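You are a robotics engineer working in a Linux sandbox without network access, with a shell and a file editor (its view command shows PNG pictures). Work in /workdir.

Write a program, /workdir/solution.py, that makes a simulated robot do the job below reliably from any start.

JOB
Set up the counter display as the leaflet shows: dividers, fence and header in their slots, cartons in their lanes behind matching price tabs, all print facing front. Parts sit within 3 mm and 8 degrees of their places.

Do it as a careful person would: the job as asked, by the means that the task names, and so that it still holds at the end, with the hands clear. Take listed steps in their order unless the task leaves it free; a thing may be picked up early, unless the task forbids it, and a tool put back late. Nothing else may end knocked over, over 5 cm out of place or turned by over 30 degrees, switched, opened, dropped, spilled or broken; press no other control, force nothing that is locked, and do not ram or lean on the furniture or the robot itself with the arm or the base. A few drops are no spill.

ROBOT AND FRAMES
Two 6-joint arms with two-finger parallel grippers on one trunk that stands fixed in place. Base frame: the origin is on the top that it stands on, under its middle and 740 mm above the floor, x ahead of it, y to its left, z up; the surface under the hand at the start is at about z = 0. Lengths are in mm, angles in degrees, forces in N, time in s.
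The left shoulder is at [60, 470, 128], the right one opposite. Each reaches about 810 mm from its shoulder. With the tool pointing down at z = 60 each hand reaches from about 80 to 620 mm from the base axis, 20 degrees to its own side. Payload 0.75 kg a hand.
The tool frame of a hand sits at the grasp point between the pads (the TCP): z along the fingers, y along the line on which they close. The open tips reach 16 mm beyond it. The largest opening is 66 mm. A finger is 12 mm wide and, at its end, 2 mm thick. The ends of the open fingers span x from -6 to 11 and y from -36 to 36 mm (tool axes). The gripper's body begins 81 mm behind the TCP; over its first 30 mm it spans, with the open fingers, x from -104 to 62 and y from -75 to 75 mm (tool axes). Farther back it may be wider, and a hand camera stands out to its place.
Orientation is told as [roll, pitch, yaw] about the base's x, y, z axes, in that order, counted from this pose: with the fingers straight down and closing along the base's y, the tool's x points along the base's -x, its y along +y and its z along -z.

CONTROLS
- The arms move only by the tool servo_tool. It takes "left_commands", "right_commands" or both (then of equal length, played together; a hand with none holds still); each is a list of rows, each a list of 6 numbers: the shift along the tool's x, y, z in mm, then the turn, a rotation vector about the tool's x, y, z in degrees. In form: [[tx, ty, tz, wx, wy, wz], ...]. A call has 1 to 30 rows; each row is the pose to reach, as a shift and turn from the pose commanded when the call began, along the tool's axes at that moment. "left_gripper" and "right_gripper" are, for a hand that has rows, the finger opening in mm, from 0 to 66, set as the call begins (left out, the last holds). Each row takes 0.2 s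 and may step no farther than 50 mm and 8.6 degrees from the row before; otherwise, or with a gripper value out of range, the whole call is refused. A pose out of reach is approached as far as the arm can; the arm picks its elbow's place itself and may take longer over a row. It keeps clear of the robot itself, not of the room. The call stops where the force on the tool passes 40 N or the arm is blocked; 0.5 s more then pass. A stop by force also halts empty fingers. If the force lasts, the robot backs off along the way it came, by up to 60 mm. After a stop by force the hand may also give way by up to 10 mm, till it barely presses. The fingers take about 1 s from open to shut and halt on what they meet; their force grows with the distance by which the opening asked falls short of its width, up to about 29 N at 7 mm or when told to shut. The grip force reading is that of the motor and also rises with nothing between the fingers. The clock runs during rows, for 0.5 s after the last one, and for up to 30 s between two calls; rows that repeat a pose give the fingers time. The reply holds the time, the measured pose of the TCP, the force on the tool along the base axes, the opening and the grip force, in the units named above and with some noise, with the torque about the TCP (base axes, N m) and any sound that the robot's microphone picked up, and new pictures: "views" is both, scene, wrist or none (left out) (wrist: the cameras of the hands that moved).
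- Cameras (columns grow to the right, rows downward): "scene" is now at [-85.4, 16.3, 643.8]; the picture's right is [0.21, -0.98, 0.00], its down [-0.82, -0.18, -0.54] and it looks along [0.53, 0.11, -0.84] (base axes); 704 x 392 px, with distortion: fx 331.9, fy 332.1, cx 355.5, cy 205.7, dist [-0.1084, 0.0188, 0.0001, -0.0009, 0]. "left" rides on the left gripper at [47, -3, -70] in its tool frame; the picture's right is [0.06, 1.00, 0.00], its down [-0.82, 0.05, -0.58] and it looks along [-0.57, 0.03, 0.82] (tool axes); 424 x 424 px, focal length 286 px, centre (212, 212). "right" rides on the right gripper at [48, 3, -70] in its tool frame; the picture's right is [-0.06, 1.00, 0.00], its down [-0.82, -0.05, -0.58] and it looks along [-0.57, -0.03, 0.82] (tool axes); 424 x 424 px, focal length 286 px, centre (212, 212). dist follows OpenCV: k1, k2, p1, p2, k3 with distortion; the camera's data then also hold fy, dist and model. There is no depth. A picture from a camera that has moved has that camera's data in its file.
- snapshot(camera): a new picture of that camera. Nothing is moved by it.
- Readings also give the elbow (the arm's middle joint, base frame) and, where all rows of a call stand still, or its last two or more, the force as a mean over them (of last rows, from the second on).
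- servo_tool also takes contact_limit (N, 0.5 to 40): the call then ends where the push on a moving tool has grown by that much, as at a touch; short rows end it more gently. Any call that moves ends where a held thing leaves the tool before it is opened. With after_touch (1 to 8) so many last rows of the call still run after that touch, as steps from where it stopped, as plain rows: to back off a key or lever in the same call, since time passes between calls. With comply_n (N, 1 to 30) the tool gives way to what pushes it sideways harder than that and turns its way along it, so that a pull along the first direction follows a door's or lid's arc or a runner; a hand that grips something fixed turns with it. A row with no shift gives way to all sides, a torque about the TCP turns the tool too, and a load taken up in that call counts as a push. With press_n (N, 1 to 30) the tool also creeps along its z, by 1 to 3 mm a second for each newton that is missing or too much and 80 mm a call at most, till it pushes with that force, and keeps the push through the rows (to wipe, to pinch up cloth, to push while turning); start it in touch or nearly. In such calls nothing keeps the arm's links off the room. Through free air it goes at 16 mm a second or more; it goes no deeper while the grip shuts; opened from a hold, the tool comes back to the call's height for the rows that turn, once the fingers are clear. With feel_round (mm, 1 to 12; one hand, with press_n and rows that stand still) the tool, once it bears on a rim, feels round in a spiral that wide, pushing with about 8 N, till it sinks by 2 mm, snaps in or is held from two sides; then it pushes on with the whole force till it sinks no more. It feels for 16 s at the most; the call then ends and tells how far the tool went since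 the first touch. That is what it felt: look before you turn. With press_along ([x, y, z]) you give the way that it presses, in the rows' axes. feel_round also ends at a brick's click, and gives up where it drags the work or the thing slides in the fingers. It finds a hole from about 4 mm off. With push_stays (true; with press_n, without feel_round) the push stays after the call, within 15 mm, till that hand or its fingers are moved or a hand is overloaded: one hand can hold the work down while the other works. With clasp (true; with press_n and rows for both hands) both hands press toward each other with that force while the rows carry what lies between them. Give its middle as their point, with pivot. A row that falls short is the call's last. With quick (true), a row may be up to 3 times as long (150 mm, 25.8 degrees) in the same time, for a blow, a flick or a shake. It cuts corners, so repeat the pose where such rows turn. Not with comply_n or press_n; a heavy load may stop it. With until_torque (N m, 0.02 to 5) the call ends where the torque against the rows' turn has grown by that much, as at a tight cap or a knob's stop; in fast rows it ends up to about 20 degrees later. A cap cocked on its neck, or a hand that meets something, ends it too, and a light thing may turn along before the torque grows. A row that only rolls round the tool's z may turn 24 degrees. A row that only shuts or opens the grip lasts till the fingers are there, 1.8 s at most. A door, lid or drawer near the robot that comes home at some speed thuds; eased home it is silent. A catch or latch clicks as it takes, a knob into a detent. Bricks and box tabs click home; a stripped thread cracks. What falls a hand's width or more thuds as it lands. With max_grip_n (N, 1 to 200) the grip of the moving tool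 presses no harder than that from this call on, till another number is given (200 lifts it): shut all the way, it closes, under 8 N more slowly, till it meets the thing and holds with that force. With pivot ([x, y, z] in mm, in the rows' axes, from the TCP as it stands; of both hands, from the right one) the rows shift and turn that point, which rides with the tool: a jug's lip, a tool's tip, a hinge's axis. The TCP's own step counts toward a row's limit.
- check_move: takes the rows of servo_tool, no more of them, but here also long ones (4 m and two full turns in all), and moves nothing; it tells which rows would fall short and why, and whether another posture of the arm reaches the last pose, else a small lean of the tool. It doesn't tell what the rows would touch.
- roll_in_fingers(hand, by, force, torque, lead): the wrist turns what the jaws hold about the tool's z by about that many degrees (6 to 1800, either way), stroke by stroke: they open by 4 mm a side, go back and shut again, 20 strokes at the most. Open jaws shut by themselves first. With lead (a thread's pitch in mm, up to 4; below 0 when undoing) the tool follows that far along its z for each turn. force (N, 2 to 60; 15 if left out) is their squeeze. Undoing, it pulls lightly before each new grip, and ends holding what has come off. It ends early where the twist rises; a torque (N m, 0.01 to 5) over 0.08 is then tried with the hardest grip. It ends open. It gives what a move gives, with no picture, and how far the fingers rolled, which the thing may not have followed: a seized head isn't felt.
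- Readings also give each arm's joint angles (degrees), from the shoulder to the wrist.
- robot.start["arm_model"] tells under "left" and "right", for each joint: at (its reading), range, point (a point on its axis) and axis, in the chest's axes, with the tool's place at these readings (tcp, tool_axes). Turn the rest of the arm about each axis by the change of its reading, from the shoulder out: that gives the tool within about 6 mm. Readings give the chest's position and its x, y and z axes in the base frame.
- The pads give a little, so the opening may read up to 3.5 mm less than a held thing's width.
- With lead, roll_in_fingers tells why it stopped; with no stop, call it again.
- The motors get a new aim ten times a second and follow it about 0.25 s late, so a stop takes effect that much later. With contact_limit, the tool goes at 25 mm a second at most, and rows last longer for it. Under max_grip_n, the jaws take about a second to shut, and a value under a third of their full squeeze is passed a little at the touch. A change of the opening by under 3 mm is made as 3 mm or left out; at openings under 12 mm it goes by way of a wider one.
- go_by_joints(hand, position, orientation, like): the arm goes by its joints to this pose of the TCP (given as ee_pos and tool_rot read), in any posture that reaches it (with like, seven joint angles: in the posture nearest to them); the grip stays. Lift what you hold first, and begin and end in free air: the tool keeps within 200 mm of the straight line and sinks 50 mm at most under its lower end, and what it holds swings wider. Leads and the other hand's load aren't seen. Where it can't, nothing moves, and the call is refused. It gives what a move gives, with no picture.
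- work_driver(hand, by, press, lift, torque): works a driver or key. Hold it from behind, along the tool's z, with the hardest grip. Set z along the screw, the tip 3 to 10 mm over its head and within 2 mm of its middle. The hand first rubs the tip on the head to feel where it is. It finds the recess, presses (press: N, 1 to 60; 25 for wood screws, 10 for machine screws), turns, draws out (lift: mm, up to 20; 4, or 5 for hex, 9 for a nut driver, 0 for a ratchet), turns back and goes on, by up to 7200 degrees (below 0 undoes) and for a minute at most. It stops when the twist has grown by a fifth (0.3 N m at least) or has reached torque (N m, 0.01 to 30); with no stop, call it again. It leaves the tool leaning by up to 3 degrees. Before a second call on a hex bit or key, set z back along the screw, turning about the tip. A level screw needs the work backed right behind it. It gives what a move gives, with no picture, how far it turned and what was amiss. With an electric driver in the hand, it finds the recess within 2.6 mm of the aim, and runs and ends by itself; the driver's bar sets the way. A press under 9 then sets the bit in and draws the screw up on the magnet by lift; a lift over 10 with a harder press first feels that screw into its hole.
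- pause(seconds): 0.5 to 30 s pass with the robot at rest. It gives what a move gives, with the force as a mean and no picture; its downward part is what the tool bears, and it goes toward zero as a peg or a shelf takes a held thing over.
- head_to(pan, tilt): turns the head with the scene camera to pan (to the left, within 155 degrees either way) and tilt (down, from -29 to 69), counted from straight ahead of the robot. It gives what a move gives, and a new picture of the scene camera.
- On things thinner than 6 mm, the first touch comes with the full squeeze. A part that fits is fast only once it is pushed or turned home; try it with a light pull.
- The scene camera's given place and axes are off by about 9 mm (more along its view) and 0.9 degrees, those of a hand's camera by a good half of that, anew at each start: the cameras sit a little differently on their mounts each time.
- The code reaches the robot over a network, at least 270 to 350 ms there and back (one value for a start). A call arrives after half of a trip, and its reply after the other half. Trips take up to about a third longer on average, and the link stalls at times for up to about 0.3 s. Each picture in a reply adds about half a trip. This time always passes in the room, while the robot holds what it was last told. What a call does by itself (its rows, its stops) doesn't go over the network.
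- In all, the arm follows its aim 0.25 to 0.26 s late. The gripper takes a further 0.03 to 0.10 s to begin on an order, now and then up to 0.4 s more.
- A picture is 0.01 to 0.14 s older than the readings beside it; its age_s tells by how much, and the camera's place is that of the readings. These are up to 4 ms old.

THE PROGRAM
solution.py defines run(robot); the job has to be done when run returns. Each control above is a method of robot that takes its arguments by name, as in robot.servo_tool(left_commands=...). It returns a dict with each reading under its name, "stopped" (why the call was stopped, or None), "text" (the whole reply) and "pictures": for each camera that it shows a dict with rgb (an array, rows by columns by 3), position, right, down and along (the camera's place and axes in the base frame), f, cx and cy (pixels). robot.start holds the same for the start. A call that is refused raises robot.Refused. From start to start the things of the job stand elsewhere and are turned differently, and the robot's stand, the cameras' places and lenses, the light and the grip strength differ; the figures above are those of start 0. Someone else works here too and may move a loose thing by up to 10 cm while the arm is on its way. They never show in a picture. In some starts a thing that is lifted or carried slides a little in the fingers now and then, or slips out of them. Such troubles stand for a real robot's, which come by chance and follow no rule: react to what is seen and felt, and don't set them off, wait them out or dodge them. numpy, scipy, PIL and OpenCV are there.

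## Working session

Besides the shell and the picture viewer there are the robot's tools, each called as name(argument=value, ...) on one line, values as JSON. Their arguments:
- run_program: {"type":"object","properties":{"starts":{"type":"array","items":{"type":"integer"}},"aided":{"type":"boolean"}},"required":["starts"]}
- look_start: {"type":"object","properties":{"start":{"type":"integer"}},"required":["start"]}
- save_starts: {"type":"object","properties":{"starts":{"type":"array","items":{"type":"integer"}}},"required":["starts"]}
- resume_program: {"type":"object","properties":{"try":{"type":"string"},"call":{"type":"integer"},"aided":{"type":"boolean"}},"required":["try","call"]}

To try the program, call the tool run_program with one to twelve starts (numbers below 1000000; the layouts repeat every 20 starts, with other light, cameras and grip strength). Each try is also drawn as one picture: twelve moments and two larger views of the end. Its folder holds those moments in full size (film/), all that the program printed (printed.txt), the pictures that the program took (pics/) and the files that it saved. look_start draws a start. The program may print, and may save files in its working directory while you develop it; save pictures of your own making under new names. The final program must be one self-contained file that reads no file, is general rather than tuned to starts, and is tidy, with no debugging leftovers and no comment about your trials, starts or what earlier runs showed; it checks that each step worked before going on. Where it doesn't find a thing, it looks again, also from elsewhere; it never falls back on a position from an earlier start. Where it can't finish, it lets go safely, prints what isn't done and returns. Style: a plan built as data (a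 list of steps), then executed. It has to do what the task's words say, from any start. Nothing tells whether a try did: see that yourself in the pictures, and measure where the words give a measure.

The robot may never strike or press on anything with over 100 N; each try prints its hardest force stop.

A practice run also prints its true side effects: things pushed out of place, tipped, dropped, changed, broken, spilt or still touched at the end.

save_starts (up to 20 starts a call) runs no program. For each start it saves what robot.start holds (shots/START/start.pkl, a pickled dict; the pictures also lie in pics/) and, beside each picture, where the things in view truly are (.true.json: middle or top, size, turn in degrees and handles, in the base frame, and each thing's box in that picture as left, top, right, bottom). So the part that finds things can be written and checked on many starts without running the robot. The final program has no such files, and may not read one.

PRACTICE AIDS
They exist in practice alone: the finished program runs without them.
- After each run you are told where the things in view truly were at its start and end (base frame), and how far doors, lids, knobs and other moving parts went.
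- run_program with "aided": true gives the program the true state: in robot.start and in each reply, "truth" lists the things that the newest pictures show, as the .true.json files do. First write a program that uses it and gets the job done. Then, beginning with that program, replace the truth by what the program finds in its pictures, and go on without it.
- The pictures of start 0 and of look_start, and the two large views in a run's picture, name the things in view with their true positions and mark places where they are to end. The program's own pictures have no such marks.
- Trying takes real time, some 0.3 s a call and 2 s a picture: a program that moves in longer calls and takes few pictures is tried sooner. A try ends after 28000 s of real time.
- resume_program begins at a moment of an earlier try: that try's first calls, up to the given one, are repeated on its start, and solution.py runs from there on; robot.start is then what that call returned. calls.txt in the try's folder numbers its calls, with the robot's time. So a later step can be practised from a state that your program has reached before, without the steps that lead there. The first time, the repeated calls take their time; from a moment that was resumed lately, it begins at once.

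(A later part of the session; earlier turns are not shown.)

```bash
cd /workdir && cat src/b_shapes.py src/c_vision.py
```

```text
# -------------------------------------------------------------------------------------------------------- shapes

COLOURS = {  # of faces that look up, where white is 200
    'table': (148, 141, 133), 'mat': (62, 72, 91), 'wood': (170, 138, 98), 'white': (200, 200, 200),
    'grey': (95, 98, 104), 'black': (48, 48, 48), 'red': (195, 72, 68), 'yellow': (235, 195, 52),
    'green': (55, 115, 78), 'orange': (228, 130, 70), 'purple': (122, 92, 163), 'teal': (60, 138, 143),
}
MAT, FLOOR = 12.0, 17.6  # heights of the mat on the board and of the tray's floor


class Body:
    """Boxes (x0, x1, y0, y1, z0, z1, colour) at a pose."""

    def __init__(self, boxes, pose):
        self.pose = pose
        spans = np.array([box[:6] for box in boxes], float).reshape(-1, 3, 2)
        self.low, self.high = spans.min(2), spans.max(2)
        self.colours = np.array([COLOURS[box[6]] for box in boxes], float)

    @cached_property
    def rims(self):
        """Points along the boxes' edges: place, step along, the two faces' normals, box, way to a corner, length."""
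        rows = []
        for box, (low, high) in enumerate(zip(self.low, self.high)):
            for a, su, sv in itertools.product(range(3), (-1, 1), (-1, 1)):
                u, v, length = (a + 1) % 3, (a + 2) % 3, high[a] - low[a]
                n = int(np.clip(length, 1, 300))
                along = (np.arange(n) + 0.5) * length / n
                row = np.zeros((n, 15))
                row[:, [u, v]] = (high if su > 0 else low)[u], (high if sv > 0 else low)[v]
                row[:, [3 + a, 6 + u, 9 + v, 12, 14]] = length / n, su, sv, box, length
                row[:, a], row[:, 13] = low[a] + along, np.minimum(along, along[::-1])
                rows.append(row)
        return np.vstack(rows)

    @cached_property
    def shell(self):
        """Points all over the boxes' faces, closer on small boxes."""
        points = []
        for low, high in zip(self.low, self.high):
            counts = np.ceil((high - low) / np.clip(np.median(high - low) / 3, 5, 16)).astype(int) + 1
            cells = np.indices(counts).reshape(3, -1).T / (counts - 1)
            points.append(low + cells[((cells == 0) | (cells == 1)).any(1)] * (high - low))
        return np.vstack(points)

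    def distance(self, points, limit):
        """How near the points come, up to a limit."""
        points = apply(inv(self.pose), points)
        near = ((points > self.low.min(0) - limit) & (points < self.high.max(0) + limit)).all(1)
        if not near.any():
            return limit
        beyond = np.maximum(self.low - points[near, None], points[near, None] - self.high)
        return min(limit, (norm(beyond.clip(0), axis=2) + beyond.max(2).clip(None, 0)).min())

    def cast(self, origin, rays):
        """For each ray: the depth at which it meets the body, the box, and the z of that face's normal."""
        origin, rays = apply(inv(self.pose), origin), rays @ self.pose[:3, :3]
        slopes = (1 / np.where(np.abs(rays) < 1e-9, 1e-9, rays)).astype(np.float32).T[:, :, None]
        a, b = (slopes * (side - origin).astype(np.float32).T[:, None] for side in (self.low, self.high))
        enter = np.minimum(a, b)
        depth = enter.max(0)
        depth[(depth > np.maximum(a, b).min(0)) | (depth < 0)] = np.inf
        ray, box = np.arange(len(rays)), depth.argmin(1)
        axis = enter[:, ray, box].argmax(0)
        return depth[ray, box], box, -np.sign(rays[ray, axis]) * self.pose[2, axis]


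class Part(Body):
    """One of the things to be placed."""

    def __init__(self, kind, pose):
        x, y, z = self.half = np.array(kind.size) / 2
        band = 36 if kind is HEADER else 0
        boxes = [(-x, x, -y, y, -z, z - band, kind.colour)]
        if band:
            boxes += [(-x, 0, -y, y, z - band, z, 'green'), (0, x, -y, y, z - band, z, kind.colour)]
        super().__init__(boxes, pose)
        self.kind = kind
        self.thin = x < 3
        self.corners = self.half * list(itertools.product((-1, 1), repeat=3))
        self.rack = None
        self.prints = None  # a carton's top, once it was seen from close by
        self.faced = kind in (DIVIDER, FENCE)  # whether it is known which side is the front

    def height(self):
        """From its lowest corner up to its middle."""
        return np.abs(self.pose[2, :3]) @ self.half


def tray_boxes():
    boxes = [(-112.3, 91.9, -107.9, 107.9, -3, 0, 'white')]
    slots = (np.arange(12) - 5.5) * 15
    for side in (-1, 1):
        boxes.append((side * 72.3, side * 75.2, -92, 92, 0, COMB, 'grey'))
        boxes += [(side * 61.25, side * 72.3, a, b, 0, COMB, 'grey')
                  for a, b in zip([-92, *slots + 1.87], [*slots - 1.87, 92])]
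    posts = [(-81.25, 0, 98.8, FENCE_POST), (82.3, 0, 98.8, HEADER_POST)]
    posts += [(-103.3, y, 19.65, CLIP) for y in (-52.5, 0, 52.5)]
    for (x, y, end, height), side in itertools.product(posts, (-1, 1)):
        boxes.append((x - 4.7, x + 4.7, y + side * end, y + side * (end + 3.7), 0, height, 'grey'))
        boxes += [(x + jaw * 2, x + jaw * 4.7, y + side * (end - 5.85), y + side * end, 0, height, 'grey')
                  for jaw in (-1, 1)]
    return boxes


def rack_boxes(part):
    """The wooden blocks between which a thin part stands at first, in its own frame."""
    end, foot = part.half[1] - 2, -part.half[2]
    return [(jaw * 2, jaw * 7.5, side * max(end - 24, 0), side * end, foot, foot + 10, 'wood')
            for jaw in (-1, 1) for side in (-1, 1)]


def hand_boxes(gap):
    """A hand in its tool frame."""
    finger = [(-4, 10, 3, 6, 16), (-10, 12, 7, -8, 6), (-18, 14, 14, -30, -8), (-30, 22, 28, -81, -30)]
    boxes = [(x0, x1, side * gap / 2, side * (gap / 2 + thick), z0, z1, 'black')
             for x0, x1, thick, z0, z1 in finger for side in (-1, 1)]
    return boxes + [(-45, 62, -75, 75, -111, -81, 'black'), (-130, 30, -30, 30, -150, -90, 'black'),
                    (-45, 45, -45, 45, -235, -150, 'black'), (30, 64, -20, 20, -81, -60, 'black')]


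# In the tray's frame: the board, the table, and the room kept free for the leaflet that leans behind the board.
BOARD = (-144.4, 173.2, -388.7, 386.4)
BOARD_BOXES = [(*BOARD, MAT - FLOOR - 1, MAT - FLOOR, 'mat'), (*BOARD, -FLOOR, MAT - FLOOR - 1, 'wood')]
TABLE_BOXES = [(-900, 900, -1200, 1200, -60, -FLOOR, 'table')]
LEAFLET_BOXES = [(BOARD[1] + 20 + 0.55 * z, 600, -260, 340, z - FLOOR, z + 50 - FLOOR, 'table')
                 for z in range(0, 300, 50)]


# -------------------------------------------------------------------------------------------------------- seeing

# Samples along edges as a camera should see them: their places in the room and in the picture, the direction
# across the edge, and the change of the colour's logarithm in that direction (a unit vector, and its size).
Edges = namedtuple('Edges', 'points pixels across change contrast')
GRAINS = (1.5, 0.8, 0.4)  # mm between the samples of a print, from coarse to fine
DARK = 14  # added to a brightness before its logarithm is taken
Fit = namedtuple('Fit', 'share count information')  # share of the samples that met an edge, and how many did


class View:
    """A picture and the pose of its camera (x right, y down, z along the view)."""

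    def __init__(self, picture, pose):
        self.pose = pose
        self.focal = np.array([picture['f'], picture.get('fy', picture['f'])])
        self.centre = np.array([picture['cx'], picture['cy']]) - 0.5
        rgb = np.asarray(picture['rgb'])
        self.free = np.zeros(rgb.shape[:2], np.uint8)  # pixels that show the room
        self.free[3:-3, 3:-3] = 1
        if 'dist' in picture:
            lens = np.array([[self.focal[0], 0, self.centre[0]], [0, self.focal[1], self.centre[1]], [0, 0, 1]])
            rgb = cv2.undistort(rgb, lens, np.array(picture['dist'], float))
        self.image = cv2.GaussianBlur(rgb.astype(np.float32), (0, 0), 0.6)

    @lru_cache(maxsize=8)
    def softened(self, grain):
        """The picture's brightness, blurred to suit samples that lie grain mm apart close to the camera."""
        return cv2.GaussianBlur(self.image.sum(2).astype(float), (0, 0), 2 * grain)

    def project(self, points):
        local = apply(inv(self.pose), points)
        return local[..., :2] / np.maximum(local[..., 2:], 1e-3) * self.focal + self.centre, local[..., 2]

    def rays(self, pixels):
        return np.c_[(pixels - self.centre) / self.focal, np.ones(len(pixels))] @ self.pose[:3, :3].T

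    def at_height(self, pixel, z):
        ray = self.rays(np.array([pixel], float))[0]
        return self.pose[:3, 3] + ray * (z - self.pose[2, 3]) / min(ray[2], -1e-3)

    def read(self, image, pixels):
        """An image's values at the nearest pixels."""
        columns = (pixels[..., 0] + 0.5).clip(0, image.shape[1] - 1).astype(int)
        return image[(pixels[..., 1] + 0.5).clip(0, image.shape[0] - 1).astype(int), columns]

    def cast(self, bodies, pixels):
        """What should show at these pixels: depth, body, box, colour, and how far the face looks up."""
        rays, n = self.rays(pixels), len(pixels)
        depth, owner, boxes, facing = np.full(n, np.inf), np.full(n, -1), np.zeros(n, int), np.ones(n)
        colour = np.tile(np.array(COLOURS['table'], float), (n, 1))
        for index, body in enumerate(bodies):
            far, box, normal = body.cast(self.pose[:3, 3], rays)
            hit = far < depth
            depth[hit], owner[hit], boxes[hit], facing[hit] = far[hit], index, box[hit], normal[hit].clip(0)
            colour[hit] = body.colours[box[hit]]
        return depth, owner, boxes, colour, facing

    def edges(self, bodies, wanted, spacing=5.0):
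        """The edges of the wanted bodies that should be seen among all the bodies."""
        rows = []
        for body in wanted:
            rims = body.rims
            toward = apply(inv(body.pose), self.pose[:3, 3]) - rims[:, :3]
            rims = rims[((rims[:, 6:9] * toward).sum(1) > 0) | ((rims[:, 9:12] * toward).sum(1) > 0)]
            points = apply(body.pose, rims[:, :3])
            pixels, depth = self.project(points)
            along = self.project(points + rims[:, 3:6] @ body.pose[:3, :3].T)[0] - pixels
            length = norm(along, axis=1) + 1e-9
            keep = (depth > 15) & (self.read(self.free, pixels) > 0)
            keep &= rims[:, 13] * length > 1.2 * norm(rims[:, 3:6], axis=1)
            dense = np.where(rims[:, 14] < 0.3 * rims[:, 14].max(initial=0), 2, 1)  # short edges count double
            keep &= np.diff(np.floor(np.cumsum(length * keep * dense) / spacing), prepend=0) > 0
            rows.append(np.c_[points, pixels, along[:, 1] / length, -along[:, 0] / length, depth,
                              np.full(len(rims), bodies.index(body)), rims[:, 12]][keep])
        rows = np.vstack(rows)
        n, pixels, across = len(rows), rows[:, 3:5], rows[:, 5:7]
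        seen = self.cast(bodies, np.vstack([pixels, pixels - 1.3 * across, pixels + 1.3 * across]))
        depth, owner, box, colour, facing = (values.reshape(3, n, *values.shape[1:]) for values in seen)
        own = (owner == rows[:, 8]) & (box == rows[:, 9])
        shade = np.where(colour[..., 2] > 180, 0.75, 0.56)  # of a side face against a top face
        before, after = np.log(colour * (shade + (1 - shade) * facing)[..., None] + DARK)[1:]
        size = norm(after - before, axis=1)
        # Between faces of one colour, only the rim of a top face can be relied on.
        sure = (colour[1] != colour[2]).any(1) | np.where(facing[1] > facing[2], own[1], own[2])
        keep = (depth[0] > rows[:, 7] - 0.4) & (own[1] | own[2]) & sure & (size > 0.3)
        return Edges(rows[keep, :3], pixels[keep], across[keep], (after - before)[keep] / size[keep, None], size[keep])

    def steps(self, edges, reach):
        """For each sample, the four likeliest colour steps within reach across it: offsets and merits."""
        if not len(edges.points):
            return np.zeros((0, 4)), np.zeros((0, 4))
        offsets = np.arange(-reach - 2, reach + 2.1, 0.5)
        line = edges.pixels[:, None] + offsets[:, None] * edges.across[:, None]
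        along = edges.across[:, None, ::-1] * [1.2, -1.2]
        profile = sum(cv2.remap(self.image, (line + k * along).astype(np.float32), None, cv2.INTER_CUBIC,
                                borderMode=cv2.BORDER_REPLICATE) for k in (-1, 0, 1)).clip(0) / 3
        rise = ((profile[:, 2:] - profile[:, :-2]) * edges.change[:, None]).sum(2)
        a, b, c = rise[:, 1:-3], rise[:, 2:-2], rise[:, 3:-1]
        peak = (b > a) & (b >= c) & (b > 2.5) & (self.read(self.free, line[:, 3:-3]) > 0)
        where = offsets[3:-3] + 0.25 * (a - c) / np.minimum(a - 2 * b + c, -1e-6)
        jump = np.log((profile[:, 6:] + DARK) / (profile[:, :-6] + DARK))
        size = (jump * edges.change[:, None]).sum(2)
        likeness = size / (norm(jump, axis=2) + 1e-6)
        merit = peak * (1.8 * size / edges.contrast[:, None]).clip(0, 1) * likeness.clip(0, 1) ** 2
        best = np.argsort(-merit, axis=1)[:, :4]
        return np.take_along_axis(where * peak, best, 1), np.take_along_axis(merit, best, 1)

    def slopes(self, edges, frame):
        """Pixels by which each sample moves across its edge, per mm and degree of the edges in a frame's axes."""
        local, across = apply(inv(self.pose), edges.points), edges.across * self.focal
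        pull = np.c_[across, -(across * local[:, :2]).sum(1) / local[:, 2]] / local[:, 2:]
        pull = pull @ self.pose[:3, :3].T @ frame[:3, :3]
        return np.c_[pull, np.radians(np.cross(apply(inv(frame), edges.points), pull))]

    def scores(self, edges, moves, blur):
        """How well the edges suit the picture after each of many moves."""
        soft = cv2.GaussianBlur(np.log(self.image + DARK), (0, 0), blur)
        gradient = np.dstack([np.gradient(soft, axis=1), np.gradient(soft, axis=0)]) * self.free[..., None] * 3.4 * blur
        weights = np.c_[edges.change * edges.across[:, :1], edges.change * edges.across[:, 1:]]
        weights = (weights / edges.contrast[:, None]).astype(np.float32)
        cameras = (inv(self.pose) @ moves)[:, :3].astype(np.float32)
        total = np.zeros(len(moves))
        for i in range(0, len(weights), 1 + len(weights) // 250):
            local = cameras @ np.append(edges.points[i], 1).astype(np.float32)
            pixels = local[:, :2] / np.maximum(local[:, 2:], 1) * self.focal + self.centre
            total += (self.read(gradient, pixels) @ weights[i]).clip(-0.3, 1)
        return total


def align(views, edges_in, move, frame, sigma, reaches=(8, 4, 2, 2), done=np.eye(4)):
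    """Brings edges onto the pictures. move(D) moves them by D; sigma is how far off they may be, in frame's axes."""
    prior = np.diag(1 / np.array(sigma, float) ** 2)
    for reach in reaches:
        edges = [edges_in(view) for view in views]
        slopes = np.vstack([view.slopes(e, frame) for view, e in zip(views, edges)])
        where, merit = map(np.vstack, zip(*[view.steps(e, reach) for view, e in zip(views, edges)]))
        so_far, step = six(inv(frame) @ done @ frame), np.zeros(6)
        for width in np.geomspace(0.6 * reach, max(0.6, 0.2 * reach), 6):
            votes = merit * np.exp(-0.5 * ((where - (slopes @ step)[:, None]) / width) ** 2)
            total = votes.sum(1)
            weight = total / (total + 0.15) * merit.max(1) / max(width, 1) ** 2
            information = (slopes.T * weight) @ slopes
            pull = slopes.T @ (weight * (votes * where).sum(1) / (total + 1e-9))
            step = np.linalg.solve(information + prior, pull - prior @ so_far)
        change = frame @ motion(step) @ inv(frame)
        move(change)
        done = change @ done
    count = int((total > 0.25).sum())
    return Fit(count / max(len(total), 1), count, information)


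def search(views, edges_in, frame, ranges, blur=2.2):
    """The move, out of a grid in frame's axes, after which the edges suit the pictures best."""
    moves = frame @ motion(grid(*ranges)) @ inv(frame)
    return moves[sum(view.scores(edges_in(view), moves, blur) for view in views).argmax()]


def fit_camera(view, bodies, wanted, frame, sigma, ranges=None):
    """Corrects a view's pose by the wanted bodies; with ranges, after a search in the camera's own axes."""
    def edges_in(seen):
        return seen.edges(bodies, wanted)

    def move(change):
        view.pose = inv(change) @ view.pose

    jump = search([view], edges_in, view.pose, ranges) if ranges else np.eye(4)
    move(jump)
    return align([view], edges_in, move, frame, sigma, (10, 5, 3, 2) if ranges else (5, 3, 2), jump)


def fit_body(body, views, bodies, frame, sigma, ranges=None):
    """Corrects a body's pose by its edges in the views; with ranges, after a search in frame's axes."""
    def edges_in(view):
        return view.edges(bodies, [body], 3.5)

    def move(change):
        body.pose = change @ body.pose

    jump = search(views, edges_in, frame, ranges) if ranges else np.eye(4)
    move(jump)
    return align(views, edges_in, move, frame, sigma, (6, 4, 2, 2), jump)


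def top_print(view, part, pose, grain):
    """The print on a part's top as a view shows it for a pose of the part: details of about grain mm, normalised."""
    xs, ys = (np.arange(2 - half, half - 2, grain) for half in part.half[:2])
    points = np.dstack([*np.meshgrid(xs, ys), np.full((len(ys), len(xs)), part.half[2])])
    pixels = view.project(apply(pose, points))[0]
    image = ndimage.map_coordinates(view.softened(grain), pixels.T[::-1], order=1, mode='nearest')
    detail = (image - cv2.GaussianBlur(image, (0, 0), 3)) * np.outer(np.hanning(len(xs)), np.hanning(len(ys))) ** 0.5
    return detail.ravel() / (norm(detail) + 1e-6)


def learn_print(part, view):
    part.prints = {grain: top_print(view, part, part.pose, grain) for grain in GRAINS}


def fit_print(part, view, frame, sigma, ranges):
    """Corrects a part's pose by the print on its top, as it was seen before; the share is how alike they are."""
    def moved(step):
        return frame @ motion(step) @ inv(frame) @ part.pose

    def misfit(step, grain):
        return top_print(view, part, moved(step), grain) - part.prints[grain]

    steps, prior = grid(*ranges), np.diag((0.03 / np.array(sigma, float)) ** 2)
    step = steps[np.argmin([norm(misfit(step, GRAINS[0])) for step in steps])].astype(float)
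    for grain in np.repeat(GRAINS, 4):
        slopes = 5 * np.array([misfit(step + nudge, grain) - misfit(step - nudge, grain) for nudge in np.eye(6) / 10])
        step -= np.linalg.solve(slopes @ slopes.T + prior, slopes @ misfit(step, grain) + prior @ step)
    likeness = 1 - norm(misfit(step, GRAINS[-1])) ** 2
    part.pose = moved(step)
    return Fit(likeness, len(part.prints[GRAINS[0]]), None)


def camera_pose(picture):
    """A picture's camera pose as the robot tells it."""
    T = shift(*picture['position'])
    T[:3, :3] = Rotation.from_matrix(np.array([picture['right'], picture['down'], picture['along']]).T).as_matrix()
    return T
```

```bash
cd /workdir && cat src/d_find.py src/e_arm.py
```

```text
# Hue, its tolerance, and the least saturation, in the plane of log(red / green) and log(blue / green).
HUES = {'red': (-5, 20, 0.4), 'orange': (-45, 20, 0.38), 'yellow': (-83, 14, 0.4), 'green': (-142, 22, 0.2),
        'teal': (181, 18, 0.14), 'purple': (58, 26, 0.17)}


def colour_masks(view, white):
    """For each colour the pixels that show it, given how white looks to this camera."""
    image = view.image * 212 / white + 8
    chroma = np.log(image[..., 0] / image[..., 1]) + 1j * np.log(image[..., 2] / image[..., 1])
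    masks = {name: (np.abs(np.angle(chroma * np.exp(-1j * np.radians(hue)), deg=True)) < spread)
             & (np.abs(chroma) > least) for name, (hue, spread, least) in HUES.items()}
    masks['white'] = (np.abs(chroma) < 0.17) & (image[..., 1] > 118)
    masks['black'] = (np.abs(chroma) < 0.17) & (image[..., 1] < 75)
    return {name: mask & (view.free > 0) for name, mask in masks.items()}


def outline(view, points, grow=0):
    """The pixels within the hull of some points."""
    mask = np.zeros(view.free.shape, np.uint8)
    pixels, depth = view.project(points)
    if (depth > 5).any():
        hull = cv2.convexHull((pixels[depth > 5].clip(-3000, 3000) * 16).astype(np.int32))
        cv2.fillConvexPoly(mask, hull, 1, shift=4)
    return cv2.dilate(mask, np.ones((2 * grow + 1, 2 * grow + 1), np.uint8)) > 0


def hide(view, bodies, grow):
    """Takes what lies behind some bodies out of a view's free pixels."""
    for body in bodies:
        for low, high in zip(body.low, body.high):
            corners = low + np.indices((3, 3, 3)).reshape(3, -1).T / 2 * (high - low)
            view.free[outline(view, apply(body.pose, corners), grow)] = 0


def absence(view, masks, bodies, part):
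    """The share of a part's pixels that show the bare mat or table instead."""
    inside = cv2.erode(outline(view, apply(part.pose, part.corners)).astype(np.uint8), np.ones((5, 5), np.uint8))
    pixels = np.argwhere(inside)[:, ::-1].astype(float)
    pixels = pixels[::1 + len(pixels) // 400]
    pixels = pixels[view.read(view.free, pixels) > 0]
    if len(pixels) < 25:
        return 0
    pixels = pixels[view.cast(bodies, pixels)[1] == bodies.index(part)]
    own = ndimage.binary_fill_holes(ndimage.binary_closing(masks[part.kind.colour], iterations=2))
    return view.read(~own & ~np.any([masks[name] for name in (*HUES, 'black')], 0), pixels).sum() / max(len(pixels), 25)


def silhouette_match(view, evidence, box, corners):
    """Slides the outline of the corners about a box of the evidence; gives the best score and the outline's shift."""
    pixels = view.project(corners)[0]
    margin = 2 + int(3 * view.focal[0] / view.project(corners.mean(0))[1])
    origin = np.floor(pixels.min(0)).astype(int) - margin
    size = np.ceil(pixels.max(0)).astype(int) + margin - origin + 1
    if size.max() > 900:
        return -1, (0, 0)
    inside = np.zeros(size[::-1], np.uint8)
    cv2.fillConvexPoly(inside, cv2.convexHull(((pixels - origin) * 16).astype(np.int32)), 255, cv2.LINE_AA, 4)
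    inside = inside.astype(np.float32) / 255
    ring = cv2.dilate(inside, np.ones((2 * margin + 1, 2 * margin + 1), np.uint8)) - inside
    slack = np.maximum(np.array(box[2:]) - size, 0) // 2 + size // 4 + 3
    corner = origin - slack
    patch = cv2.warpAffine(evidence, np.float32([[1, 0, -corner[0]], [0, 1, -corner[1]]]), tuple(size + 2 * slack))
    score = cv2.matchTemplate(patch, inside, cv2.TM_CCORR) - cv2.matchTemplate(patch.clip(0), ring, cv2.TM_CCORR)
    _, best, _, at = cv2.minMaxLoc(score)
    return best / inside.sum(), np.array(at) - slack


def find_parts(view, masks, kind, known, ground, postures, most):
    """Parts of a kind that a view shows and the known parts don't explain, the surest first.

    ground(point) is the height of what lies under a point, or None outside the work area; postures are the turns
    in which the part may rest.
    """
    own = masks[kind.colour] | (masks['green'] & (kind is HEADER))
    if kind is not DIVIDER:
        own = ndimage.binary_fill_holes(ndimage.binary_closing(own, iterations=2))
    evidence = np.where(own, 1, -1).astype(np.float32)
    evidence[~own & (np.any([masks[name] for name in (*HUES, 'black')], 0) | (view.free == 0))] = 0
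    for body in known:
        evidence[outline(view, apply(body.pose, body.shell), 2)] = 0
    probe, found = Part(kind, np.eye(4)), []
    yaws = np.arange(-90, 90, 3 if max(kind.size) > 100 else 10)
    while len(found) < most:
        _, _, boxes, middles = cv2.connectedComponentsWithStats((evidence > 0).astype(np.uint8))
        best = (0.3 if max(kind.size) > 50 else 0.15, None)
        for box, middle in zip(boxes[1:], middles[1:]):
            scale = view.focal[0] / view.project(view.at_height(middle, MAT))[1]
            if not 0.02 < box[4] / scale ** 2 / np.prod(sorted(kind.size)[1:]) < 12:
                continue
            for posture, yaw in itertools.product(postures, yaws):
                probe.pose = turn('z', yaw) @ posture
                under = ground(view.at_height(middle, MAT + probe.height()))
                if under is None:
                    continue
                z = under + probe.height()
                centre = view.at_height(box[:2] + box[2:4] / 2, z)
                corners = apply(probe.pose, probe.corners) + centre
                if probe.thin and posture[2, 2] > 0.9:  # its foot is hidden in a rack
                    corners[:, 2] = corners[:, 2].clip(under + 7)
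                score, slid = silhouette_match(view, evidence, box[:4], corners)
                if score > best[0]:
                    best = score, shift(*view.at_height(box[:2] + box[2:4] / 2 + slid, z)) @ probe.pose
        if best[1] is None:
            break
        found.append(Part(kind, best[1]))
        evidence[outline(view, apply(best[1], probe.corners), 3)] = 0
    return found


def print_side(view, masks, bodies, part):
    """1 if the view shows the part's print where its pose has it, -1 if the part is the other way round, else 0."""
    x, y, z = part.half
    side = np.sign(apply(inv(part.pose), view.pose[:3, 3])[0])
    mark, depths = ('green', (6, 30)) if part.kind is HEADER else ('white', (7, 17)) if part.thin else ('green', (3, 12))
    points = [(side * x, across, z - depth) for across in np.linspace(-0.8, 0.8, 25) * y
              for depth in np.linspace(*depths, 8)]
    pixels = view.project(apply(part.pose, np.array(points)))[0]
    pixels = pixels[(view.read(view.free, pixels) > 0) & (view.cast(bodies, pixels)[1] == bodies.index(part))]
    if len(pixels) < 50:
        return 0
    marked, plain = (view.read(masks[name], pixels).mean() for name in (mark, part.kind.colour))
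    return -side if marked > 0.12 else side if marked < 0.03 and plain > 0.7 else 0


def finger_corners(gap, side):
    """Four corners of a finger's outline as its own camera sees it, in the tool frame."""
    corners = np.array([(-16.4, 4.0, -25), (-1.56, -0.12, 15.6), (8.1, 0.1, 16), (11.5, 2.2, -2)])
    return (corners + (0, gap / 2, 0)) * (1, side, 1)


def hide_fingers(view, mount, gap):
    """Takes the hand's own fingers out of a view's free pixels."""
    hidden = np.zeros_like(view.free)
    for side in (-1, 1):
        a, b, c, d = view.project(apply(view.pose @ inv(mount), finger_corners(gap, side)))[0]
        inner, outer = (p + 900 * (q - p) / norm(q - p) for p, q in ((b, a), (c, d)))
        outer[1] = min(outer[1], c[1] + 80)  # the finger's root stands out beyond that line
        cv2.fillPoly(hidden, [np.array([inner, b, c, outer, (outer[0], inner[1])]).astype(np.int32)], 1)
    view.free[cv2.dilate(hidden, np.ones((11, 11), np.uint8)) > 0] = 0


def fit_mount(pictures, gap, mount):
    """The true pose of a hand's camera in the tool frame, from the fingers' outlines in its pictures."""
    views = [View(picture, mount) for picture in pictures]
    brightest = np.max([picture['rgb'] for picture in pictures], 0)  # only the fingers are dark in all of them
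    steady = View({**pictures[0], 'rgb': brightest.clip(0.4 * np.percentile(brightest, 90))}, mount)

    def edges_in(view):
        points, across = [], []
        for side in (-1, 1):
            corners = finger_corners(gap, side)
            for a, b, first, last, count in zip(corners, corners[1:], (0.35, 0.2, 0.1), (0.95, 0.8, 0.9), (30, 8, 20)):
                along = np.subtract(*view.project(np.array([b, a]))[0])
                points.append(np.linspace(a + first * (b - a), a + last * (b - a), count))
                across.append(np.tile(side * along[::-1] * [1, -1] / norm(along), (count, 1)))
        points = np.vstack(points)
        return Edges(points, view.project(points)[0], np.vstack(across), np.full((len(points), 3), 3 ** -0.5),
                     np.full(len(points), 0.8))

    def move(change):
        for view in views:
            view.pose = inv(change) @ view.pose

    jump = search([steady], edges_in, np.eye(4), ((18, 1), (15, 1), (18, 1.5), 0, 0, 0), 1.5)
    move(jump)
    align(views, edges_in, move, shift(*mount[:3, 3]), (5, 5, 5, 0.3, 0.3, 0.3), (6, 4, 2, 2), jump)
    return views[0].pose


# ---------------------------------------------------------------------------------------------------------- arms

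SHOULDERS = {'left': (60, 470, 128), 'right': (60, -470, 128)}
DOWN = turn('y', 180)  # the tool pointing down, with its camera toward the robot
JOINT_AXES = 'zyyzyz'  # waist, shoulder, elbow, forearm roll, wrist pitch, wrist roll
LOWEST, HIGHEST = np.array([-150, -85, 29, -100, 18, -168]), np.array([150, 65, 160, 100, 121, 168])
PLAY = np.array([0.16, 0.7, 0.3, 0.08, 0.08, 0.08])  # by how much a moving joint trails its command
OPEN = 66
FOREARM = [(-35, 35, -35, 35, -300, 30, 'black')]

# How far off an arm may be: joint zeros, joint gains, sag under weight, the pose of its foot and of its hand.
DOUBT = np.array([[3] * 6, [0.01] * 6, [0.01, 0.1, 0.2, 0.3, 0.2, 0.01], [20, 20, 1.5, 0.3, 0.3, 1],
                  [0.7, 0.7, 0.7, 0.3, 0.3, 0.3]])


def links(side, angles):
    """Poses of the six joints and of the tool."""
    poses = [shift(*SHOULDERS[side])]
    for axis, angle, offset in zip(JOINT_AXES, angles, (0, 0, (60, 0, 300), (0, 0, 300), 0, 0)):
        poses.append((poses[-1] @ shift(*offset) if offset else poses[-1]) @ turn(axis, angle))
    return poses[1:] + [poses[-1] @ shift(0, 0, 200)]


def joint_angles(side, tool):
    """Angles that put the tool at a pose, or stretch the arm toward it."""
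    x, y, z = apply(tool, np.array([0, 0, -200])) - SHOULDERS[side]
    upper, crank = np.hypot(60, 300), np.arctan2(60, 300)
    reach = np.clip(norm([x, y, z]), 10, upper + 299.999)
    bend = np.arccos((reach ** 2 - upper ** 2 - 300 ** 2) / (600 * upper))
    lean = np.arctan2(np.hypot(x, y), z) - np.arccos((reach ** 2 + upper ** 2 - 300 ** 2) / (2 * upper * reach))
    waist, shoulder, elbow = np.degrees([np.arctan2(y, x), lean - crank, bend + crank])
    M = inv(turn('z', waist) @ turn('y', shoulder + elbow)) @ tool
    wrist = np.arctan2(M[1, 2], M[0, 2]), np.arccos(M[2, 2].clip(-1, 1)), np.arctan2(M[2, 1], -M[2, 0])
    return np.array([waist, shoulder, elbow, *np.degrees(wrist)])


def error_terms(side, angles):
    """What each joint's zero, gain and sag are multiplied by."""
    poses = links(side, angles)
    centres = np.array([(poses[1] + poses[2]) / 2, (poses[2] + poses[3]) / 2, poses[5] @ shift(0, 0, 80)])[:, :3, 3]
    torques = [np.cross((centres[first:] - T[:3, 3]).sum(0), (0, 0, -0.009)) @ T[:3, 'xyz'.index(axis)]
               for T, axis, first in zip(poses, JOINT_AXES, (0, 0, 1, 1, 2, 2))]
    return np.array([np.ones(6), angles - (0, 15, 80, 0, 80, 0), torques])


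@lru_cache
def hand_shell(gap):
    return Body(hand_boxes(gap), np.eye(4)).shell


def clearance(points, obstacles, limit=30):
    return min(body.distance(points, limit) for body in obstacles)


def width_in(part, grip):
    return 2 * np.abs(grip[:3, 1]) @ part.half


class Arm:
    """One arm: its motors, a model of its errors learnt from pictures, and what it holds."""

    def __init__(self, robot, side):
        self.robot, self.side = robot, side
        self.inward = -1 if side == 'left' else 1
        self.note(robot.start)
        self.aim = self.reading  # the pose last commanded
        self.slack = np.zeros(6)  # command less reading, for joints in the middle of their play
        self.told_mount = self.mount = inv(self.reading) @ camera_pose(robot.start['pictures'][side])
        self.errors = np.zeros_like(DOUBT)
        self.patch = np.eye(4)  # what the model left over at the last sighting
        self.sightings = []
        self.white = None  # how its camera shows white
        self.load, self.grip = None, None  # the part held, and the tool's pose in that part's frame
        self.forearm = Body(FOREARM, np.eye(4)).shell

    def note(self, reply):
        roll, pitch, yaw = reply[self.side + '_tool_rot']
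        self.reading = shift(*reply[self.side + '_ee_pos']) @ turn('z', yaw) @ turn('y', pitch) @ turn('x', roll) @ DOWN
        self.angles = joint_angles(self.side, self.reading)
        self.gap, self.force = reply[self.side + '_finger_gap'], np.array(reply[self.side + '_ft_force'])

    # The model of its errors

    def foot(self):
        return shift(*SHOULDERS[self.side]) @ motion(self.errors[3]) @ inv(shift(*SHOULDERS[self.side]))

    def tool(self, angles=None):
        """Where the tool truly is at these motor angles, or now."""
        angles = self.angles if angles is None else angles
        angles = angles + (self.errors[:3] * error_terms(self.side, angles)).sum(0)
        return self.patch @ self.foot() @ links(self.side, angles)[-1] @ motion(self.errors[4])

    def solve(self, tool):
        """Motor angles that truly put the tool at a pose, or None if it is out of reach."""
        angles = joint_angles(self.side, inv(self.patch @ self.foot()) @ tool @ inv(motion(self.errors[4])))
        motors = angles - (self.errors[:3] * error_terms(self.side, angles - self.errors[0])).sum(0)
        return motors if angles[2] > 20 and ((motors > LOWEST) & (motors < HIGHEST)).all() else None

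    def learn(self, angles, tool, information):
        """Fits the model to all sightings of the tool; information is that of this one, in the tool's axes."""
        spread = inv(information + 1e-4 * np.eye(6)) + np.diag([0.3, 0.3, 0.3, 0.1, 0.1, 0.1]) ** 2
        self.sightings.append((angles, error_terms(self.side, angles), tool, inv(spread)))
        for _ in range(3 if len(self.sightings) < 12 else 1):
            normal, pull = np.diag(DOUBT.ravel() ** -2), -self.errors.ravel() / DOUBT.ravel() ** 2
            foot, hand = self.foot(), motion(self.errors[4])
            for motors, terms, seen, weight in self.sightings:
                poses = foot @ links(self.side, motors + (self.errors[:3] * terms).sum(0))
                back = inv(poses[-1] @ hand)
                turns = [(back @ T, 'xyz'.index(axis)) for T, axis in zip(poses, JOINT_AXES)]
                base = back @ foot @ shift(*SHOULDERS[self.side])
                turns += [(base, axis) for axis in range(3)]
                axes, points = (np.array([T[:3, axis if k else 3] for T, axis in turns]) for k in (1, 0))
                spins = np.c_[np.radians(np.cross(points, axes)), axes].T
                slopes = np.hstack([*(spins[:, :6] * row for row in terms), np.r_[base[:3, :3], np.zeros((3, 3))],
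                                    spins[:, 6:], np.eye(6)])
                miss = six(back @ seen)
                weight = weight / (1 + miss @ weight @ miss / 25) if len(self.sightings) > 12 else weight
                normal += slopes.T @ weight @ slopes
                pull += slopes.T @ weight @ miss
            self.errors += np.linalg.solve(normal, pull).reshape(DOUBT.shape)
        self.patch = motion(six(tool @ inv(self.tool(angles)) @ self.patch))

    # Its shape

    def bodies(self, angles=None):
        angles = self.angles if angles is None else angles
        return [Body(hand_boxes(self.gap), self.tool(angles)), Body(FOREARM, links(self.side, angles)[3])]

    def points(self, angles, gap, load=None, grip=None):
        """Points all over the hand, the forearm and a load."""
        tool = self.tool(angles)
        points = [apply(tool, hand_shell(round(gap))), apply(links(self.side, angles)[3], self.forearm)]
        return np.vstack(points + ([apply(tool @ inv(grip), load.shell)] if load else []))

    def picture(self):
        picture = self.robot.snapshot(camera=self.side)['pictures'][self.side]
        self.reading = camera_pose(picture) @ inv(self.told_mount)
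        self.angles = joint_angles(self.side, self.reading)
        return picture

    def view(self, picture, angles=None):
        """A picture of the hand's camera, placed where the model has that camera."""
        view = View(picture, self.tool(angles) @ self.mount)
        hide_fingers(view, self.mount, self.gap)
        return view

    def aimed(self, turned, point, distance):
        """The tool's pose, turned as given, from which its camera looks at a point."""
        return shift(*point - apply(turned @ self.mount, np.array([0, 0, distance]))) @ turned

    # Its moves

    def send(self, poses, **options):
        """Commands tool poses, as the motors read them, row by row."""
        while poses:
            rows = [six(inv(self.aim) @ pose) for pose in poses[:30]]
            rows = list(itertools.takewhile(lambda row: norm(row[3:]) < 165, rows))
            try:
                reply = self.robot.servo_tool(**{self.side + '_commands': np.array(rows).tolist()}, **options)
            except self.robot.Refused as refusal:
                raise Setback(f'a move was refused: {refusal}')
            self.note(reply)
            self.aim, poses = poses[len(rows) - 1], poses[len(rows):]
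            trouble = reply['stopped'] or next((key for key in reply if 'out of reach' in key), None)
            if trouble:
                self.aim = self.reading
            if self.load:
                part, part.pose = self.load, self.tool() @ inv(self.grip)
                if 'left the tool' in str(trouble) or self.gap < 0.3 * width_in(part, self.grip):
                    self.load = None
                    raise Slip(part)
            if trouble:
                raise Setback(f'the {self.side} arm stopped: {trouble}')

    def commands(self, waypoints, pace, ease=False):
        """Poses that lead the joints through waypoints at about pace mm a row, ahead of them by their play."""
        poses, here = [], self.angles
        for there in waypoints:
            distance, angle = apart(links(self.side, here)[-1], links(self.side, there)[-1])
            count = max(distance / pace, angle / 7, np.abs(there - here).max() / 7) * (1.6 if ease else 1)
            shares = np.linspace(0, 1, int(count) + 2)[1:]
            shares = (1 - np.cos(np.pi * shares)) / 2 if ease else shares
            lead = self.slack + PLAY * np.clip((there - here) / 0.05, -1, 1)
            poses += [links(self.side, here + share * (there - here) + lead)[-1] for share in shares]
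            here = there
        filled = [self.aim]
        for pose in poses:
            step = six(inv(filled[-1]) @ pose)
            count = int(max(norm(step[:3]) / 46, norm(step[3:]) / 8)) + 1
            filled += [filled[-1] @ motion(step * (i + 1) / count) for i in range(count)]
        return filled[1:]

    def move(self, waypoints, pace, ease=False, free=True, **options):
        """Goes through waypoints of motor angles; a move through free air also tells about the joints' slack."""
        before = ([self.angles] + waypoints)[-2]
        self.send(self.commands(waypoints, pace, ease), **options)
        if free and norm(self.force) < 10:
            lead = joint_angles(self.side, self.aim) - self.angles - PLAY * np.sign(waypoints[-1] - before)
            self.slack += 0.5 * (lead - self.slack) * (np.abs(waypoints[-1] - before) > 0.05)

    def line(self, goal):
        """Waypoints along the straight way to a pose."""
        start = self.tool()
        step = six(inv(start) @ goal)
        count = int(norm(step[:3]) / 20) + 1
        waypoints = [self.solve(start @ motion(step * (i + 1) / count)) for i in range(count)]
        if any(angles is None for angles in waypoints):
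            raise Setback(f"a place is out of the {self.side} arm's reach")
        return waypoints

    def glide(self, goal, pace=4.0, free=True):
        """Goes slowly and straight to a pose."""
        self.move(self.line(goal), pace, free=free)

    def settle(self, goal, within, tries=4):
        """Glides to a pose and corrects till the tool is within so much of it sideways."""
        for _ in range(tries):
            self.glide(goal, 3)
            off = (self.tool() - goal)[:3, 3]
            if off[2] > 3 and self.force[2] > 10:
                raise Setback(f'the {self.side} hand met something on its way down')
            if np.hypot(*off[:2]) < within and abs(off[2]) < 1.5:
                return

    def feel(self, goal, sway):
        """Creeps to a pose while circling ever wider about the way, so that a part finds past a rim."""
        poses = self.commands(self.line(goal), 0.3)
        shares = np.linspace(0, 1, len(poses))
        radii = sway * np.minimum(1.5 * shares, 6 * (1 - shares)).clip(0, 1)
        self.send([shift(radius * np.cos(1.1 * i), radius * np.sin(1.1 * i), 0) @ pose
                   for i, (radius, pose) in enumerate(zip(radii, poses))])

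    def set_gap(self, gap, force=200, rows=1):
        self.send([self.aim] * rows, **{self.side + '_gripper': gap, 'max_grip_n': force})

    def raised(self, angles, height):
        """Motor angles with the tool straight above at a height, drawn in as far as the arm's reach needs."""
        tool = self.tool(angles)
        toward = np.r_[SHOULDERS[self.side][:2] - tool[:2, 3], 0]
        for share in np.arange(0, 0.4, 0.02):
            found = self.solve(shift(*share * toward) @ up(tool, height - tool[2, 3]))
            if found is not None:
                return found
        return angles

    def travel(self, goal, obstacles, margin=14, least=5, **options):
        """Goes to a pose by the lowest way that keeps the hand and its load clear, by the margin if it can."""
        start, end = self.angles, self.solve(goal)
        if end is None:
            raise Setback(f"a place is out of the {self.side} arm's reach")
        gap = max(self.gap, options.get(self.side + '_gripper', 0))

        def room(angles):
            return clearance(self.points(angles, gap, self.load, self.grip), obstacles, margin)

        def tightest(a, b, need):
            count = int(max(apart(self.tool(a), self.tool(b))[0] / 14, np.abs(b - a).max() / 5)) + 2
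            spare = 0
            for angles in np.linspace(a, b, count)[1:-1]:
                spare = min(spare, room(angles) - need)
                if spare < least - margin:
                    break
            return spare

        first, last = room(start) - 2, room(end) - 2
        top, best = max(self.tool(start)[2, 3], goal[2, 3]), (-np.inf, None)
        for rise in (None, 0, 20, 45, 75, 110, 150, 200):
            a, b = (start, end) if rise is None else (self.raised(start, top + rise), self.raised(end, top + rise))
            near = rise is None and apart(self.tool(start), goal)[0] < 80
            spare = min(tightest(a, b, min(first, last) if near else margin),
                        tightest(start, a, first), tightest(b, end, last))
            if spare > best[0]:
                best = spare, [a, b, end]
            if spare >= 0:
                break
        if best[0] < least - margin:
            raise Setback(f'no clear way for the {self.side} arm')
        waypoints = [b for a, b in zip([start] + best[1], best[1]) if np.abs(b - a).max() > 0.3] or [end]
        self.move(waypoints, 40, ease=True, **options)
```

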